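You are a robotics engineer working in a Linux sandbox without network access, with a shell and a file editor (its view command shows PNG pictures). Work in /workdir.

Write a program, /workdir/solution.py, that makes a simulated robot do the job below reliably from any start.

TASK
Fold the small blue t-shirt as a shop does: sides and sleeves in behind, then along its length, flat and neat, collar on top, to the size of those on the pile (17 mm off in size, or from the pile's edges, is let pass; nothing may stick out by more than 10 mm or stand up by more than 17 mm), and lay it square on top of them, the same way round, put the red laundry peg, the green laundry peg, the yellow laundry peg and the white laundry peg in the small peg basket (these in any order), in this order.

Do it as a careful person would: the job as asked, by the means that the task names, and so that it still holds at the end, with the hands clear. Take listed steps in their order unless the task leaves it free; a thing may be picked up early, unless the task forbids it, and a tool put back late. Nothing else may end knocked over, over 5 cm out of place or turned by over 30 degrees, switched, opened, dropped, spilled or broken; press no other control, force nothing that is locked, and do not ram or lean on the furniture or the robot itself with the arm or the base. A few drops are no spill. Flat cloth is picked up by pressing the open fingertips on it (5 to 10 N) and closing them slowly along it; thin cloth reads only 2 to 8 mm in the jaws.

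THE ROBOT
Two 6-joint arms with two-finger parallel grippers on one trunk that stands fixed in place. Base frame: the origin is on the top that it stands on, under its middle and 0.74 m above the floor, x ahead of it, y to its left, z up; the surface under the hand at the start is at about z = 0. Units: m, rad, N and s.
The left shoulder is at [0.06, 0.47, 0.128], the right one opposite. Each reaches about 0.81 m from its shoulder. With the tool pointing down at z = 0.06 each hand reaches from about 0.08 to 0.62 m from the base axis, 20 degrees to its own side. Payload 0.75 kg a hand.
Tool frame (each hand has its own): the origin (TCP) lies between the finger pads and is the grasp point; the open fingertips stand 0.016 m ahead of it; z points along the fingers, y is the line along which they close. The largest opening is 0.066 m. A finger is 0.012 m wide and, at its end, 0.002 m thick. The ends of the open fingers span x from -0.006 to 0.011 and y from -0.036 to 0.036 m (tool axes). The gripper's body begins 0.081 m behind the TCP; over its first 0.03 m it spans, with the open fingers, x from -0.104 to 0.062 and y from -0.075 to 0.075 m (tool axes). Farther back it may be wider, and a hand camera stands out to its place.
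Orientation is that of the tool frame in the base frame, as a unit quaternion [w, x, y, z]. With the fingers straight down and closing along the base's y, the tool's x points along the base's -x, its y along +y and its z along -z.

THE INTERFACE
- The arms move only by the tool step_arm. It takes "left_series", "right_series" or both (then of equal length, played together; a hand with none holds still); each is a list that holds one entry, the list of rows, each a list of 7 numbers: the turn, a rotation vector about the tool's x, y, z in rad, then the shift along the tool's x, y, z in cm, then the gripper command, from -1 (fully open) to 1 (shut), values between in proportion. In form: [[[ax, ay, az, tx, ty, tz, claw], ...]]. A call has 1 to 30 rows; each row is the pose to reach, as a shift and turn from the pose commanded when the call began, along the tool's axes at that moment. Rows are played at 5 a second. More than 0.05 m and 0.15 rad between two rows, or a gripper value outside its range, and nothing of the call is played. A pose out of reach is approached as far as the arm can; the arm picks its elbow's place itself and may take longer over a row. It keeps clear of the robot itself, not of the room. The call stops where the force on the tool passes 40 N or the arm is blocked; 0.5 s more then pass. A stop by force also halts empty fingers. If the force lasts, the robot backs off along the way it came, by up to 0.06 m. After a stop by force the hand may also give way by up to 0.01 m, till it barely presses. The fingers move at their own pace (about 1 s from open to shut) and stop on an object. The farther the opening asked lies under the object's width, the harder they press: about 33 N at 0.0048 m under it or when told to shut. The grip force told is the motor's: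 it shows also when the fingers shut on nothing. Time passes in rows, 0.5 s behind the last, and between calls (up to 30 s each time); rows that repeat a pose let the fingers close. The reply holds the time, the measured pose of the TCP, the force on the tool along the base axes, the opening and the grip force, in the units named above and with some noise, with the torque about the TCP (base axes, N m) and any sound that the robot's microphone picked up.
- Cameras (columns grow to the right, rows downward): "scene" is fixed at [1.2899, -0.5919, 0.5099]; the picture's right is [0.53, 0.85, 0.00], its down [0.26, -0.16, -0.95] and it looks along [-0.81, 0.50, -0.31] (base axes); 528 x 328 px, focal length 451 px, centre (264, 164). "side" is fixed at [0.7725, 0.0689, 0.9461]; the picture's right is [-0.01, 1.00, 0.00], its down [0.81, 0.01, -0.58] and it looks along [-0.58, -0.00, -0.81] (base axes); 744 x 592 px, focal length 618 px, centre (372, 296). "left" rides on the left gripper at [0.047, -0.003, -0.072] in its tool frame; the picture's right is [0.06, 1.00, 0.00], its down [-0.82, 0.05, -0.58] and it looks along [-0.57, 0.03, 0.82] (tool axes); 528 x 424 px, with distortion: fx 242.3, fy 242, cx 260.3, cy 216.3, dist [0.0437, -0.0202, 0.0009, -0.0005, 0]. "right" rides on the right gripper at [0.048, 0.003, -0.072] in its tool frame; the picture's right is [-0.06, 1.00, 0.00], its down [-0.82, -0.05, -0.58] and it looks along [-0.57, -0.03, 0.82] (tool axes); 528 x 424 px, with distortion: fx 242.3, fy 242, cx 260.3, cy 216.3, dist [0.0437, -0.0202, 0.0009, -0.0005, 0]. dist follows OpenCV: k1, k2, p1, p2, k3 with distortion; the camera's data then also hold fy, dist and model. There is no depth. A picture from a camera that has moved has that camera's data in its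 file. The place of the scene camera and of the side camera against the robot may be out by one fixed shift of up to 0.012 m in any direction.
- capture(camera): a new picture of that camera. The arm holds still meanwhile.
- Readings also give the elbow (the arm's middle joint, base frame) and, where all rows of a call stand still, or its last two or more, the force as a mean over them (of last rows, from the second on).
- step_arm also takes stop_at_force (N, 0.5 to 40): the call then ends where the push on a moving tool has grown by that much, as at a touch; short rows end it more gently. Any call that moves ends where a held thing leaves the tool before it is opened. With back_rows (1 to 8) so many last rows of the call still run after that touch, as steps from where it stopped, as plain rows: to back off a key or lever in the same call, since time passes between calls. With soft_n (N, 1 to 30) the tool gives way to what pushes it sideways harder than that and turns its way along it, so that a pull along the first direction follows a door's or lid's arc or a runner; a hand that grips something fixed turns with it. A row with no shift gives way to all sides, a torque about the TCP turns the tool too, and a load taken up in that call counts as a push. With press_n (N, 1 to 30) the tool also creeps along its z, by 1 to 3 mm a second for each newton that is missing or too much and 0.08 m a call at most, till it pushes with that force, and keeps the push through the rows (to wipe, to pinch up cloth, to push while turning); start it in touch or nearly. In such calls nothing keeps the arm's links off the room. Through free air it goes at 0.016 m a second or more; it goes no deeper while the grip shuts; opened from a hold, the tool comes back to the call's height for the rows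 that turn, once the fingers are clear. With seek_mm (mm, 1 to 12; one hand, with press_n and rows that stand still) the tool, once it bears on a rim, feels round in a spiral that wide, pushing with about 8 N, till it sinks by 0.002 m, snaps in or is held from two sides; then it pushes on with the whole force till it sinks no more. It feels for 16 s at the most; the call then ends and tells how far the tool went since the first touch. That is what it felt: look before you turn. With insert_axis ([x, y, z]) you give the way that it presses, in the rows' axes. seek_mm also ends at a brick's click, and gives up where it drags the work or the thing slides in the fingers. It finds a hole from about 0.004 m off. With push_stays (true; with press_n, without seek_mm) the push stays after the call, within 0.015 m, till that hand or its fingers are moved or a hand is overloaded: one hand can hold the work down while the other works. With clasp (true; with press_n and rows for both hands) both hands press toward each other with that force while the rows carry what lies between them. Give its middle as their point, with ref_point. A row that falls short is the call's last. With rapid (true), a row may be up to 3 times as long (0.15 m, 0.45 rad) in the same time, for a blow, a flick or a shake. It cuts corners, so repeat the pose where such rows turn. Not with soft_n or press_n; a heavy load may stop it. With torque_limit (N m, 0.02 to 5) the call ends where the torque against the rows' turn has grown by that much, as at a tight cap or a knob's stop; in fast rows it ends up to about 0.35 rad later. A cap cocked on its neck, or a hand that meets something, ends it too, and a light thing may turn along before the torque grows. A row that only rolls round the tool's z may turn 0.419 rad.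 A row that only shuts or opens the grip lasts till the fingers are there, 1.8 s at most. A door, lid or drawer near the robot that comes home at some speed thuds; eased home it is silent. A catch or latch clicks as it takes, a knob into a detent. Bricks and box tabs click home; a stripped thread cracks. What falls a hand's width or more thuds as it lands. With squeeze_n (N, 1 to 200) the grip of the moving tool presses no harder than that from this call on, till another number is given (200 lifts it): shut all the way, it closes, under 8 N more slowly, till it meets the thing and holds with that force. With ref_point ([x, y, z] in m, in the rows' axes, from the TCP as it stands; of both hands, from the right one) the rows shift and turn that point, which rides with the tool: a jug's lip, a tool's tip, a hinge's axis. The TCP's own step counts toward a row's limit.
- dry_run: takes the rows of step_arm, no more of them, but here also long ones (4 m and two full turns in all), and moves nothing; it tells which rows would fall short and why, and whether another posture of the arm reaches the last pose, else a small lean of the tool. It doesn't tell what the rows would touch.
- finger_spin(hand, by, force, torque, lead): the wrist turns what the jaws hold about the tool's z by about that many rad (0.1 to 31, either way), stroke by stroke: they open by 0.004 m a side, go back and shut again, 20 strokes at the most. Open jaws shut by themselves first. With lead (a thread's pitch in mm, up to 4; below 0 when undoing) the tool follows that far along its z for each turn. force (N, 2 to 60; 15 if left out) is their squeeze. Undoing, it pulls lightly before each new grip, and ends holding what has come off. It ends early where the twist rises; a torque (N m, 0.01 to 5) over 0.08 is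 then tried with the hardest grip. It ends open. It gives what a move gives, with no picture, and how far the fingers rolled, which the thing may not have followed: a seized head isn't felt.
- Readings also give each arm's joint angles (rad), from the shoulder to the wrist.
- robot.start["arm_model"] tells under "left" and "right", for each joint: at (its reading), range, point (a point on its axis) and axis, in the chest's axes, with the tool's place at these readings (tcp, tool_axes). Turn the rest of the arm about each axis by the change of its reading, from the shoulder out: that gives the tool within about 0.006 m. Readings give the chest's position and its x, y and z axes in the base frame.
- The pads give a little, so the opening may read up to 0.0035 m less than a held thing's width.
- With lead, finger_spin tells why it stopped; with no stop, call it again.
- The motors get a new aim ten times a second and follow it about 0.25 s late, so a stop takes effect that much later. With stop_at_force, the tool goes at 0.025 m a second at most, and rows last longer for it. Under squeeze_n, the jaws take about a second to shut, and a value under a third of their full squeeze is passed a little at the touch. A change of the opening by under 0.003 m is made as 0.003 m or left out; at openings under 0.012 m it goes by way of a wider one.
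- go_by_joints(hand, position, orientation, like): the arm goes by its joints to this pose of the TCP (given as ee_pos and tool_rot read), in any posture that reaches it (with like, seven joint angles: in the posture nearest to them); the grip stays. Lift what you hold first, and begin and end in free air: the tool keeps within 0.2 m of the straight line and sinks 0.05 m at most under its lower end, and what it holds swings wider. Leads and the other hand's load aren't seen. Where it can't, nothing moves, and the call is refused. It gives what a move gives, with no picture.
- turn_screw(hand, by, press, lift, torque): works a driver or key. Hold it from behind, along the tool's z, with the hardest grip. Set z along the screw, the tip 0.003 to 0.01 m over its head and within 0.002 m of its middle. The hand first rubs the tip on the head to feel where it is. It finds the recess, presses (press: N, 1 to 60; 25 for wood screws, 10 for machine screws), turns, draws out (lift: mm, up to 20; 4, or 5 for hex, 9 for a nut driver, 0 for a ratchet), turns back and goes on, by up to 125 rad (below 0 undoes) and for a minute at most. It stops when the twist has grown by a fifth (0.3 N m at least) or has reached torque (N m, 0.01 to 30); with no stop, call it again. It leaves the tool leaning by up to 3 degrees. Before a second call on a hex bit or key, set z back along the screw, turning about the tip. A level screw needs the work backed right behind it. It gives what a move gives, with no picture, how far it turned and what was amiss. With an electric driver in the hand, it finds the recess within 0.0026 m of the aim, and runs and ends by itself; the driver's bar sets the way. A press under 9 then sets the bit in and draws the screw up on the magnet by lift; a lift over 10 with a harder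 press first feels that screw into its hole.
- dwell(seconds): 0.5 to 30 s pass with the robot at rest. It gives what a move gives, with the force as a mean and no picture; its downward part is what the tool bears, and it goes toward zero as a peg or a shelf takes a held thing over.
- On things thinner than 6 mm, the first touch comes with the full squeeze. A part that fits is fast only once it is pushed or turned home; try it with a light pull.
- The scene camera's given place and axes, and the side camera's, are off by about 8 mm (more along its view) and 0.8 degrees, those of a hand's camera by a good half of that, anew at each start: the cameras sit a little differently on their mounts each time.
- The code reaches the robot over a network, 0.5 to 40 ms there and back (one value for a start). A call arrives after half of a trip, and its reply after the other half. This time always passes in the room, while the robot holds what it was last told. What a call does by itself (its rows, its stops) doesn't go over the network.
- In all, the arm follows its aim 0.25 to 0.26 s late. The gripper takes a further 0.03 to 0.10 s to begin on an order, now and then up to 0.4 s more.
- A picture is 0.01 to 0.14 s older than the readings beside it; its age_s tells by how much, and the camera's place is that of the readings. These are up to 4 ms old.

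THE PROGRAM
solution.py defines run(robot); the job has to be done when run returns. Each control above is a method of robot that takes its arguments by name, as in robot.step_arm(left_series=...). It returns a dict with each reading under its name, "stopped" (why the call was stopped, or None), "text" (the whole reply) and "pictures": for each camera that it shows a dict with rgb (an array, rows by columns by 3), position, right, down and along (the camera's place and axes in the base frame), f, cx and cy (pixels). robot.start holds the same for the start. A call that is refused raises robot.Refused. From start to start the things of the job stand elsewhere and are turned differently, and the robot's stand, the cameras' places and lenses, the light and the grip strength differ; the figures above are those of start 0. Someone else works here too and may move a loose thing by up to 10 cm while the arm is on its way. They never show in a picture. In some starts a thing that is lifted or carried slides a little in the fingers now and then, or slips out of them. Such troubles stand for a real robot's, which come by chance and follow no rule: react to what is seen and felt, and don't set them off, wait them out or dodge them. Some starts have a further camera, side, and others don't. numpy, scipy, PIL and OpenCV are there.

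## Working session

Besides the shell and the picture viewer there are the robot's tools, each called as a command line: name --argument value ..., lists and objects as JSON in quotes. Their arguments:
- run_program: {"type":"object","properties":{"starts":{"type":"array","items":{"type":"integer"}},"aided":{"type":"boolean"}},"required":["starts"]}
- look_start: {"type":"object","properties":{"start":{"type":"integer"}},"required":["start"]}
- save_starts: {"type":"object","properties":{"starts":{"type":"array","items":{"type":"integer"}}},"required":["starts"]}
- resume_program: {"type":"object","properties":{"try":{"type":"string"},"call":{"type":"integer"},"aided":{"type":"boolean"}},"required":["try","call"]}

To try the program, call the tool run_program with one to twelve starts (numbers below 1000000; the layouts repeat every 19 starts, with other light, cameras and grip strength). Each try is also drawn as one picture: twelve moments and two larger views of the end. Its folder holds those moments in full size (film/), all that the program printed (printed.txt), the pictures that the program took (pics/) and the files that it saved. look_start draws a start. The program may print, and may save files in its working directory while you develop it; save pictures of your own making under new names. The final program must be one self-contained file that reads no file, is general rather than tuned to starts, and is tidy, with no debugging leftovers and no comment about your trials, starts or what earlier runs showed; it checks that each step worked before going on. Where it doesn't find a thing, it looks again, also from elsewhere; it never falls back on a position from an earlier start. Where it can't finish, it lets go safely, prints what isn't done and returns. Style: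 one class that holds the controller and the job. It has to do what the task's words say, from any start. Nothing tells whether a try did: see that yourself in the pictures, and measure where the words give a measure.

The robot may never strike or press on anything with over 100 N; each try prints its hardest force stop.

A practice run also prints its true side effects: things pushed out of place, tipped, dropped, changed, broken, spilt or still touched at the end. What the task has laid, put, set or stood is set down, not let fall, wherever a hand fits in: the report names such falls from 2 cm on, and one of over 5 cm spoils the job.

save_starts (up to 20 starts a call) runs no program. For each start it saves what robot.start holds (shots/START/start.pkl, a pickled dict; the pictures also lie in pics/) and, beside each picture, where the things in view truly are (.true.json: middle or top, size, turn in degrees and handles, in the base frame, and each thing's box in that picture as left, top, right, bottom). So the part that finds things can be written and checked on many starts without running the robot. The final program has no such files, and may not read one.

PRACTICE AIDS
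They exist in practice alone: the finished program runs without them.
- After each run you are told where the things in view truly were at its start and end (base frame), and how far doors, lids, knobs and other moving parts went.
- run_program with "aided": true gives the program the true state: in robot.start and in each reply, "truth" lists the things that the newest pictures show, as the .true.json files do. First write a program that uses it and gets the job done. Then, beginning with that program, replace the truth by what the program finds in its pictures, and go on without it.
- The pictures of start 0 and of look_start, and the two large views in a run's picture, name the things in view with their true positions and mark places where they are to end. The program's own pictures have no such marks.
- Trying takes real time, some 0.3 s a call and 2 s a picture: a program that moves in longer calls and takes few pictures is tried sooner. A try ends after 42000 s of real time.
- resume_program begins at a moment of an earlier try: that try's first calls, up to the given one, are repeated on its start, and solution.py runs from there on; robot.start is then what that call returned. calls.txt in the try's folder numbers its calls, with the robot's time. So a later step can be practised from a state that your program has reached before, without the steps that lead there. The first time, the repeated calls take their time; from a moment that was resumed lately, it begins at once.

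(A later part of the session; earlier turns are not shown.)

```bash
cd /workdir; cat dev/parts/d_job.py
```

```text
    # ------------------------------------------------------ basket and pegs

    def locate_basket(self):
        """Look at the basket where it was last seen, and search for it if it is not there."""
        for search in (self.basket is None, True):
            if search:
                views = self.survey() + [self.peek(RIGHT, spot, 0.28) for spot in (np.array([0.2, -0.25]), BASKET_PARK)]
                self.stand_by(LEFT)
                self.basket = find_basket(mosaic(views, BASKET_TOP), self.table)
            if self.basket is not None:
                view = self.peek(RIGHT, self.basket, 0.24)
                middle = find_basket(mosaic([view], BASKET_TOP), near(self.basket, 0.03))
                if middle is not None:
                    self.basket = middle
                    return view
        raise Hitch("the basket is not in view")

    def move_basket(self, goal):
        """Carry the basket by its rim, just above the table and without turning it."""
        self.locate_basket()
        if goal is BASKET_PARK and self.basket_home is None:
            self.basket_home = self.basket
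        outward = direction(20)
        rot = tool(110, -20 * outward)
        grip, place = (at(middle + 0.078 * outward, 0.028) for middle in (self.basket, goal))
        self.travel({RIGHT: (grip + at(0.03 * outward, 0.1), rot, 0.045)}, hold=0)
        self.follow({RIGHT: (grip,)}, {RIGHT: (None, None, 0)}, speed=0.025, hold=1)
        self.check_grip(RIGHT)
        self.note_miss([RIGHT])
        lift, lane = 0.014 * UP, at(BASKET_LANE + 0.078 * outward, 0.028)
        way = [lane] if (grip[0] - lane[0]) * (place[0] - lane[0]) < 0 else []
        self.follow(*({RIGHT: (p + lift, rot)} for p in (grip, *way, place)), speed=0.03, trimmed=True)
        self.check_grip(RIGHT)
        self.follow({RIGHT: (place,), "rows": 2}, {RIGHT: (None, None, 0.04)},
                    {RIGHT: (place + at(0.02 * outward, 0.08),)}, trimmed=True)
        self.basket = goal
        self.locate_basket()
        if np.linalg.norm(self.basket - goal) > 0.025:
            raise Hitch("the basket is not where it should be")

    def locate_pegs(self, colours):
        """The pegs' places and headings, from more viewpoints until all are found."""
        views, pegs = self.survey(), {}
        self.stand_by(LEFT)
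        for spot in (None, (0.35, -0.3), (0.3, -0.05), (0.1, -0.2), (0.38, -0.47)):
            if spot:
                views = [self.peek(RIGHT, np.array(spot), 0.28)]
            picture = mosaic(views, PEG_TOP)
            region = self.table & (MAP_Y < 0.25) & ~near((0, 0), 0.07) & ~grown(is_yellow(picture) & (MAP_Y > 0.15), 0.02)
            for colour in colours:
                pegs[colour] = pegs.get(colour) or find_peg(picture, colour, region)
            if all(pegs.values()):
                return pegs
        raise Hitch("not all pegs are in view")

    def pick_peg(self, colour, spot, angle):
        """Take a peg that was last seen at a spot; tells its heading in the fingers."""
        own = bearing(RIGHT, spot)
        view = self.peek(RIGHT, spot, 0.13, own + wrap(angle - own, 180))
        found = find_peg(mosaic([view], PEG_TOP), colour, near(spot, 0.06))
        if not found:
            raise Hitch(f"the {colour} peg is no longer there")
        spot, angle = found
        p, rot = peg_pose(spot, angle)
        self.follow({RIGHT: (p + 0.03 * UP, rot, 0.036)}, hold=1)
        self.note_miss([RIGHT])
        self.follow({RIGHT: (p,), "speed": 0.015}, {RIGHT: (None, None, 0)}, {RIGHT: (p + 0.022 * UP,), "rows": 2}, trimmed=True)
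        if not 0.006 < self.width(RIGHT) < 0.026:
            raise Hitch(f"the {colour} peg is not in the fingers")
        return angle

    def set_peg_down(self, held, spot, angle, floor, over):
        """Carry the held peg at the height `over` and lay it on a floor at a spot and heading."""
        p, rot = self.aim[RIGHT]
        place, turned = at(spot, p[2] - 0.02 + floor), turned_to(spot, rot, angle - held)
        self.follow({RIGHT: (at(p, over),)}, {RIGHT: (at(spot, over), turned)}, speed=0.04, hold=1)
        self.check_grip(RIGHT)
        self.note_miss([RIGHT])
        self.follow({RIGHT: (place,), "speed": 0.02}, {RIGHT: (None,)}, {RIGHT: (None, None, self.width(RIGHT) + 0.012)},
                    {RIGHT: (at(spot, 0.09),)}, trimmed=True)

    def clear_pegs(self):
        """Lay the pegs aside that lie where the shirt is to be spread."""
        for _ in range(3):
            pegs = self.locate_pegs(PEG_COLOURS)
            in_the_way = [c for c in sorted(pegs, key=lambda c: pegs[c][0][1]) if bar(*pegs[c])[:, 1].max() > PEG_LIMIT]
            if not in_the_way:
                return
            for colour in in_the_way:
                place = free_place([bar(*peg) for c, peg in pegs.items() if c != colour], self.front)
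                self.set_peg_down(self.pick_peg(colour, *pegs[colour]), *place, floor=0, over=0.028)
                pegs[colour] = place
        raise Hitch("pegs are still in the way")

    def stow_pegs(self):
        outside = [c for c in PEG_COLOURS if c not in self.stowed]
        pegs = self.locate_pegs(outside)
        self.locate_basket()
        for colour in outside:
            spot = self.basket + (0.024 * (list(PEG_COLOURS).index(colour) - 1.5), 0)
            self.set_peg_down(self.pick_peg(colour, *pegs[colour]), spot, 90, floor=BASKET_FLOOR, over=0.07)
            picture = mosaic([self.locate_basket()], PEG_TOP + BASKET_FLOOR)
            if not find_peg(picture, colour, near(self.basket, 0.06), WICKER):
                raise Hitch(f"the {colour} peg is not in the basket")
            self.stowed.append(colour)

    def make_room(self):
        self.attempt(self.locate_pile)
        self.middle_y = min(0, corners(self.pile, PILE_SIZE)[:, 1].min() - 0.25)
        self.attempt(self.move_basket, BASKET_PARK)
        self.attempt(self.clear_pegs)

    # ---------------------------------------------------- spreading the shirt

    def locate_pile(self):
        """The pile's frame: its first axis runs from the collar to the fold."""
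        spot = np.array([0.3, 0.42]) if self.pile is None else self.pile[2]
        for height in (0.30, 0.36, 0.30, 0.36):
            mask = silhouette([self.peek(LEFT, spot, height)], PILE_EDGE, is_yellow, self.table & (MAP_Y > 0.05))
            if mask.any():
                frame = box_of(points_of(mask), 0)[0]
                if 0.03 < area(mask) < 0.048 and np.linalg.norm(frame[2] - spot) < 0.04:
                    self.pile = frame
                    return
                spot = frame[2]
        raise Hitch("the pile is not in full view")

    def see_shirt(self, z=0.004):
        views = self.survey()
        mask = silhouette(views, z, is_blue, self.table & (MAP_X[:, None] > -0.1))
        if area(mask) < 0.01:
            views += [self.peek(h, np.array([0.25, 0.3 * SIDE[h]]), 0.3) for h in HANDS]
            mask = silhouette(views[2:], z, is_blue, self.table)
        if area(mask) < 0.01:
            raise Hitch("the shirt is not in view")
        return views, mask

    def grip_at(self, hand, spot, side, leeway, turn=0):
        """A grip for `pinch` that leaves the wrist room for a turn, or None where none fits."""
        fingers = spot + np.outer([-0.3, 1], 0.03 * side)
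        if fingers[:, 0].max() > self.front - 0.004 or (abs(local(self.pile, fingers)) < PILE_SIZE / 2 + 0.015).all(1).any():
            return None
        own = bearing(hand, spot)
        yaw = own + wrap(heading(side) + 90 - own + turn / 2, 180) - turn / 2
        pose = level_pose(hand, spot, yaw, leeway) or level_pose(hand, spot, yaw + 180, leeway)
        return pose and (*pose, side)

    def hold_at(self, spots, sides, turn):
        """Grips for both hands at two spots that lie side by side along y after a turn, or None."""
        order = np.argsort([-rotated(spot, turn)[1] for spot in spots])
        grips = {h: self.grip_at(h, spots[i], sides[i], 55, turn) for h, i in zip(HANDS, order)}
        return grips if abs(turn) < 105 and all(grips.values()) else None

    def end_hold(self, points):
        """A hold at the two ends of cloth that lies drawn out: grips, span and shift, or None."""
        frame, size = box_of(points, 90)
        tips, sides = np.array([tip_toward(points, way) for way in (frame[0], -frame[0])]).transpose(1, 0, 2)
        spots = tips - (BITE + self.deeper) * sides
        grips = size[0] > 0.38 and self.hold_at(spots, sides, wrap(90 - heading(spots[0] - spots[1])))
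        return grips and (grips, min(np.linalg.norm(spots[0] - spots[1]) + 0.015, 0.465 - 2 * self.deeper), 0)

    def corner_holds(self, frame, misses, points, face_up):
        """The best hold at the hem and the best at a side, where their corners lie free."""
        options, middle, bite = [], on(frame, SHIRT_LENGTH / 2, 0), BITE + self.deeper
        for marks, tips, sides in free_corners(frame, misses, points):
            spots, line = tips - bite * sides, unit(tips[0] - tips[1])
            span = np.linalg.norm(marks[0] - marks[1]) - bite * (sides[0] - sides[1]) @ line
            for turn in wrap(np.array([90, -90]) - heading(line)):
                grips, inward = self.hold_at(spots, sides, turn), rotated(middle - spots.mean(0), turn)
                ends_face_down = (inward[0] < 0) == face_up
                if grips:
                    options.append((ends_face_down + abs(turn) / 400, "side" if marks[1, 0] else "hem", (grips, span, -inward[1])))
        return {kind: hold for _, kind, hold in sorted(options, key=lambda option: -option[0])}

    def fold_line_hold(self, frame, outs):
        """A hold on the fold line of one of these sides. Laid out by it, the shirt
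        turns over, and that side comes to lie on what was its underside."""
        for out in sorted(outs, key=lambda v: -v[0]):
            spots, turn = on(frame, np.array([0.017, 0.39]), np.zeros(2)) + FOLD_LINE * out, -heading(out)
            grips = self.hold_at(spots, (0.5 * out, 0.5 * out), turn)
            if grips:
                return {h: (p, rot, np.zeros(2)) for h, (p, rot, _) in grips.items()}, 0.377, -0.015 * rotated(frame[0], turn)[1]
        return None

    def lay_out(self, span, shift, end):
        """Lift the cloth by both grips, hang it beyond the table's front edge and draw it in over
        that edge, which smooths it. The grips end `span` apart at x = `end`, `shift` off the middle."""
        left, right = (self.aim[h][0][:2] for h in HANDS)
        start, angle, y = (left + right) / 2, 90 + wrap(heading(left - right) - 90), max(self.middle_y + shift, -0.085)
        twist = {h: attitude(self.aim[h][1])[0] - angle for h in HANDS}

        def both(xy, z, lean=0, share=1):
            line = angle + share * (90 - angle)
            return {h: easy_pose(h, at(xy + SIDE[h] * span / 2 * direction(line), z), line + twist[h], (lean, 0)) for h in HANDS}

        hang, out = np.array([0.40, y]), np.array([self.front + 0.07, y])
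        self.follow(*(both(start + f * (hang - start), z, 0, share)
                      for f, z, share in ((0.05, 0.12, 0.05), (0.3, 0.28, 0.4), (0.65, 0.36, 0.72), (1, 0.37, 1))))
        self.check_grip(*HANDS)
        self.follow(both(out - (0.015, 0), 0.34), both(out, 0.10), both(out - (0.09, 0), 0.04, 20),
                    both((end + 0.045, y), 0.025, 28), both((end, y), 0.007, 33))
        self.check_grip(*HANDS)
        self.release(HANDS, np.array([-1.0, 0]))

    def hang_out(self, points):
        """Lift the cloth by one tip and lay it down at full length."""
        long = box_of(points, 90)[1][0] > 0.3
        for hand, end in ((RIGHT, (0.385, -0.315)), (LEFT, (0.30, -0.15))):
            for turn in (0, -30, 30, -60, 60, 180):
                tip, side = tip_toward(points, direction(turn + (100 if long else -90)))
                grip = self.grip_at(hand, tip - (BITE + self.deeper) * side, side, 60)
                if grip:
                    self.stand_by(LEFT if hand == RIGHT else RIGHT)
                    self.pinch({hand: grip})
                    top, yaw = np.array([0.19, 0.10]), attitude(grip[1])[0]
                    roll = wrap(yaw - bearing(hand, grip[0]))
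                    way = [at(grip[0], 0.15), at((grip[0][:2] + top) / 2, 0.38), at(top, 0.51), at(top, 0.51),
                           *(at(top + f * (end - top), z) for f, z in ((0.15, 0.44), (0.5, 0.24), (0.85, 0.05), (1, 0.012)))]
                    self.follow(*({hand: easy_pose(hand, p, bearing(hand, p) + roll)} for p in way))
                    self.check_grip(hand)
                    return self.release([hand], unit(end - top))
        raise Hitch("no tip of the cloth is within reach")

    def next_hold(self, mask, face_up, history):
        """The kind of hold that brings the shirt on from how it lies, and the hold; None if it has to be hung anew."""
        points, holds = points_of(mask), {}
        if area(mask) > 0.075:
            frame, misses = fit_outline(mask, OUTLINE, BODY, self.front)
            if history[-1] == "hem" and agreement(misses, BODY) > 0.9:
                holds["fold"] = self.fold_line_hold(frame, (frame[1], -frame[1]))
            holds.update(self.corner_holds(frame, misses, points, face_up))
        if history[-1] == "tip":
            holds["ends"] = self.end_hold(points)
        for kind in ("fold", "hem", "side", "ends"):
            if holds.get(kind) and history[-2:] != [kind, kind]:
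                return kind, holds[kind]
        return "tip", None

    def spread_shirt(self):
        """Work the shirt flat, till it lies print down with its first side folded in."""
        history = [None]
        for _ in range(MOST_MOVES):
            views, mask = self.see_shirt()
            face_up = len(print_on(views, mask, 0.004)) > 60
            frame = half_folded(mask, self.front) if history[-1] == "fold" else None
            if frame is not None and not face_up:
                return
            hold = frame is not None and self.fold_line_hold(frame, [frame[1]])
            kind, hold = ("fold", hold) if hold else self.next_hold(mask, face_up, history)
            try:
                if kind == "tip":
                    self.hang_out(points_of(mask))
                else:
                    self.pinch(hold[0], 0.03 if kind == "fold" else 0.034)
                    self.lay_out(*hold[1:], min(0.125, self.front - 0.355) if kind == "fold" else 0.082)
                history.append(kind)
            except Hitch as hitch:
                print(f"spread_shirt: {hitch}")
                self.let_go()
        raise Spoilt("the shirt does not come flat")

    # ------------------------------------------------------ folding the shirt

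    def fold_second_side(self):
        """Carry the hem corner and the sleeve of the open side over the back."""
        mask = self.see_shirt()[1]
        points, frame = points_of(mask), half_folded(mask, self.front)
        if frame is None:
            raise Spoilt("the first side is not folded flat")
        self.collar, out, bite = frame[0], frame[1], BITE + self.deeper
        folded = np.median([local(frame, edge_toward(points, on(frame, s, 0), -out))[1] for s in np.linspace(0.04, 0.36, 9)])
        crease = folded + PACKET_SIZE[1] - FOLD_BULGE
        hem = edge_toward(points, on(frame, 0.02, 0.13), -frame[0])
        sleeve = tip_toward(points[local(frame, points)[:, 0] > 0.28], out)[0]
        spots = sorted([edge_toward(points, hem + 0.016 * frame[0], out) - bite * out, sleeve - bite * out], key=lambda xy: -xy[1])
        grips = {h: self.grip_at(h, spot, out, 20) for h, spot in zip(HANDS, spots)}
        if not all(grips.values()):
            raise Spoilt("the open side is out of reach")
        self.pinch(grips)

        def swung(angle, lean, rise=0.0, slack=0.0):
            step = {}
            for h, spot in zip(HANDS, spots):
                radius, (cos, sin) = local(frame, spot)[1] - crease, direction(angle)
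                p = at(spot + (radius * (cos - 1) + slack) * out, 0.008 + rise + 0.85 * radius * sin)
                step[h] = easy_pose(h, p, attitude(grips[h][1])[0], lean * out)
            return step

        self.follow(swung(30, 0, slack=-0.005), swung(60, 5, slack=-0.005), swung(90, 12), swung(120, 22),
                    swung(150, 32, 0.004, 0.005), swung(180, 38, 0.008, 0.008), speed=0.03, trimmed=True)
        self.check_grip(*HANDS)
        self.release(HANDS, -out)

    slide, by_edge, turn_grips = False, False, TURN_GRIPS

    def see_strip(self):
        """The frame of the shirt with both sides folded in, and its points."""
        points = points_of(self.see_shirt(0.008)[1])
        frame, size = box_of(points, heading(self.collar))
        if not (0.39 < size[0] < 0.46 and abs(size[1] - PILE_SIZE[1]) < 0.022):
            raise Spoilt("the sides are not folded in neatly")
        self.collar = frame[0]
        hem = np.median([edge_toward(points, on(frame, 0, t), -frame[0]) @ frame[0] for t in (-0.06, -0.04, 0.04, 0.06)])
        frame[2] += (hem - frame[2] @ frame[0]) * frame[0]
        return frame, points

    def turn_strip(self):
        """Swing the half-folded shirt round on the table till its hem lies at the mast."""
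        goal = np.array([np.clip(self.front - 0.455, 0.054, 0.075), 0])
        frame = self.see_strip()[0]
        for _ in range(3):
            turn = -heading(frame[0])
            if abs(turn) < 6 and (abs(frame[2] - goal) < (0.012, 0.018)).all():
                return frame
            spots = on(frame, np.array(self.turn_grips), np.zeros(2))
            hands = (RIGHT, LEFT) if frame[0][1] > 0 else (LEFT, RIGHT)
            grips = {h: self.grip_at(h, spot, 0.4 * frame[1], 40, turn) for h, spot in zip(hands, spots)}
            if not all(grips.values()):
                raise Spoilt("the folded shirt is out of reach")
            if self.slide:
                self.touch_down({h: grip[:2] for h, grip in grips.items()}, 0.024, 6)
            else:
                self.pinch({h: (p, rot, np.zeros(2)) for h, (p, rot, _) in grips.items()}, 0.024)
            start, end = spots.mean(0), goal + (np.mean(self.turn_grips), 0)
            steps = []
            for f in np.linspace(0.1, 1, 10):
                middle = start + (end - start) * (min(1, 1.6 * f), f * f) + (0.02 * np.sin(np.pi * f), 0)
                turned = Rot.from_euler("z", f * turn, degrees=True)
                steps.append({h: easy_pose(h, at(middle, self.aim[h][0][2] if self.slide else 0.01) + (1 if self.slide else 0.98) * turned.apply(at(spot - start, 0)),
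                                           attitude(grips[h][1])[0] + f * turn) for h, spot in zip(hands, spots)})
            self.collar = direction(heading(frame[0]) + turn / 2)
            if self.slide:
                self.follow(*steps, speed=0.02, trimmed=True, press_n=4)
                self.follow(self.moved(HANDS, 0.09 * UP), trimmed=True)
                for h in HANDS:
                    self.resync(h)
            else:
                self.follow(*steps, speed=0.03, trimmed=True)
                self.check_grip(*HANDS)
                self.follow(self.moved(HANDS, -0.004 * UP, 0.022), self.moved(HANDS, at((0.01, 0), 0.09)), speed=0.025, trimmed=True)
            self.collar = direction(0)
            self.slide = False
            frame = self.see_strip()[0]
        raise Hitch("the shirt does not lie straight")

    def fold_length(self):
        """Carry the shoulders over onto the hem."""
        frame = self.attempt(self.turn_strip)
        angle, points = heading(frame[0]), self.see_strip()[1]

        def both(s, z, lean=0, t=0.07):
            tip = Rot.from_rotvec(-lean * at(direction(angle + 90), 0), degrees=True)
            return {h: (at(on(frame, s, t * SIDE[h]), z), tip * tool(angle - 90 * SIDE[h], 28 * direction(angle - 90 * SIDE[h]))) for h in HANDS}

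        edges = np.array([edge_toward(points, on(frame, 0.3, t), frame[0]) for t in (-0.07, 0.07)])
        self.travel(both(0.33, 0.2, t=0.13), hold=0)
        if self.by_edge and edges[:, 0].max() + 0.016 < self.front:
            held = local(frame, edges)[:, 0].mean() - 0.02
            self.pinch({h: (p, rot, frame[0]) for h, (p, rot) in both(held, 0).items()}, 0.032)
        else:
            held = min(SHOULDER_GRIP, self.front - 0.03 - frame[2][0])
            self.pinch({h: (p, rot, np.zeros(2)) for h, (p, rot) in both(held, 0).items()}, 0.036)
        approach = self.pile[2][0] + self.pile[2][1] * self.pile[0][1] / self.pile[0][0]
        pulled = held + np.clip(approach - 0.067, 0.15, 0.175) - frame[2][0]
        end = pulled - 2 * held + 2 * SHIRT_LENGTH - 2 * PACKET_SIZE[0] - LENGTH_SLACK
        last = np.interp(on(frame, end, 0)[0], (0.11, 0.16), (25, 38))
        arc = ((0.065, 0.08, 0.4), (0.22, 0.12, 0.65), (0.475, 0.13, 0.9), (0.755, 0.10, 1), (0.91, 0.06, 1), (1, 0.028, 1))
        self.follow({**both(pulled, 0.035, 8), "speed": 0.025}, *(both(pulled + f * (end - pulled), z, share * last) for f, z, share in arc),
                    speed=0.03, trimmed=True)
        self.check_grip(*HANDS)
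        self.follow(self.moved(HANDS, 0.002 * UP, 0.022), {**both(end - 0.022, 0.05, last, 0.082), "rows": 2},
                    both(end - 0.022, 0.12, last, 0.12), both(0.16, 0.22, 10, 0.2), trimmed=True)
        self.collar = -frame[0]

    def see_packet(self):
        """The frame of the folded shirt, with its first axis from the collar to the fold, and its size."""
        frame, size = box_of(points_of(self.see_shirt(0.018)[1]), heading(-self.collar))
        if (abs(size - PILE_SIZE) > 0.025).any():
            raise Spoilt("the folded shirt is not of the pile's size")
        self.collar = -frame[0]
        return frame, size

    # ----------------------------------------------------- stacking the shirt

    def lift_onto_pile(self):
        """Take the folded shirt by its side and draw it up onto the pile, so that it stays supported."""
        self.locate_pile()
        frame, size = self.see_packet()
        self.stand_by(RIGHT)
        along = size[0] / 2 - BALANCE
        edge, side, goal_side = on(frame, along, size[1] / 2), frame[1], self.pile[1]

        def jaws(opening, z):
            return at(edge + (opening / 2 * np.cos(np.radians(30)) - SCOOP) * side, z + opening / 4)

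        self.touch_down({LEFT: (jaws(0.062, 0), tool(heading(side) - 90, -30 * side))}, 0.062, 5)
        z = self.aim[LEFT][0][2] - jaws(0.062, 0)[2]
        self.follow({LEFT: (jaws(0.012, z), None, 0.012), "rows": 6, "ramp": True}, {LEFT: (jaws(0.008, z + 0.001), None, 0)},
                    {LEFT: (jaws(0.008, 0.02),), "rows": 2}, trimmed=True)
        self.check_grip(LEFT)
        last = on(self.pile, along, size[1] / 2 - SCOOP + OVERSHOOT)
        path = towing_path(self.aim[LEFT][0][:2], side, last, goal_side)
        self.follow(*({LEFT: easy_pose(LEFT, p, heading(way) - 90, -lean * way)} for p, way, lean in path), speed=0.022)
        self.check_grip(LEFT)
        self.follow({LEFT: (None, None, 0.024)}, {LEFT: (at(last + 0.05 * goal_side, 0.062),)},
                    {LEFT: (at(last + 0.07 * goal_side, 0.13),)}, speed=0.02)

    def fold_shirt(self):
        self.spread_shirt()
        for step in (self.fold_second_side, self.fold_length, self.lift_onto_pile):
            self.attempt(step)

    def do_job(self):
        steps = [("the arms are not calibrated", lambda: self.attempt(self.calibrate, tries=2)),
                 ("the table is not cleared", self.make_room),
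                 ("the shirt is not folded and laid on the pile", lambda: self.attempt(self.fold_shirt, tries=1)),
                 ("the basket is not back in its place", lambda: self.attempt(self.move_basket, self.basket_home)),
                 ("the pegs are not in the basket", lambda: self.attempt(self.stow_pegs, tries=6))]
        for _, step in steps:
            step()


def run(robot):
    ShirtFolder(robot).do_job()
```

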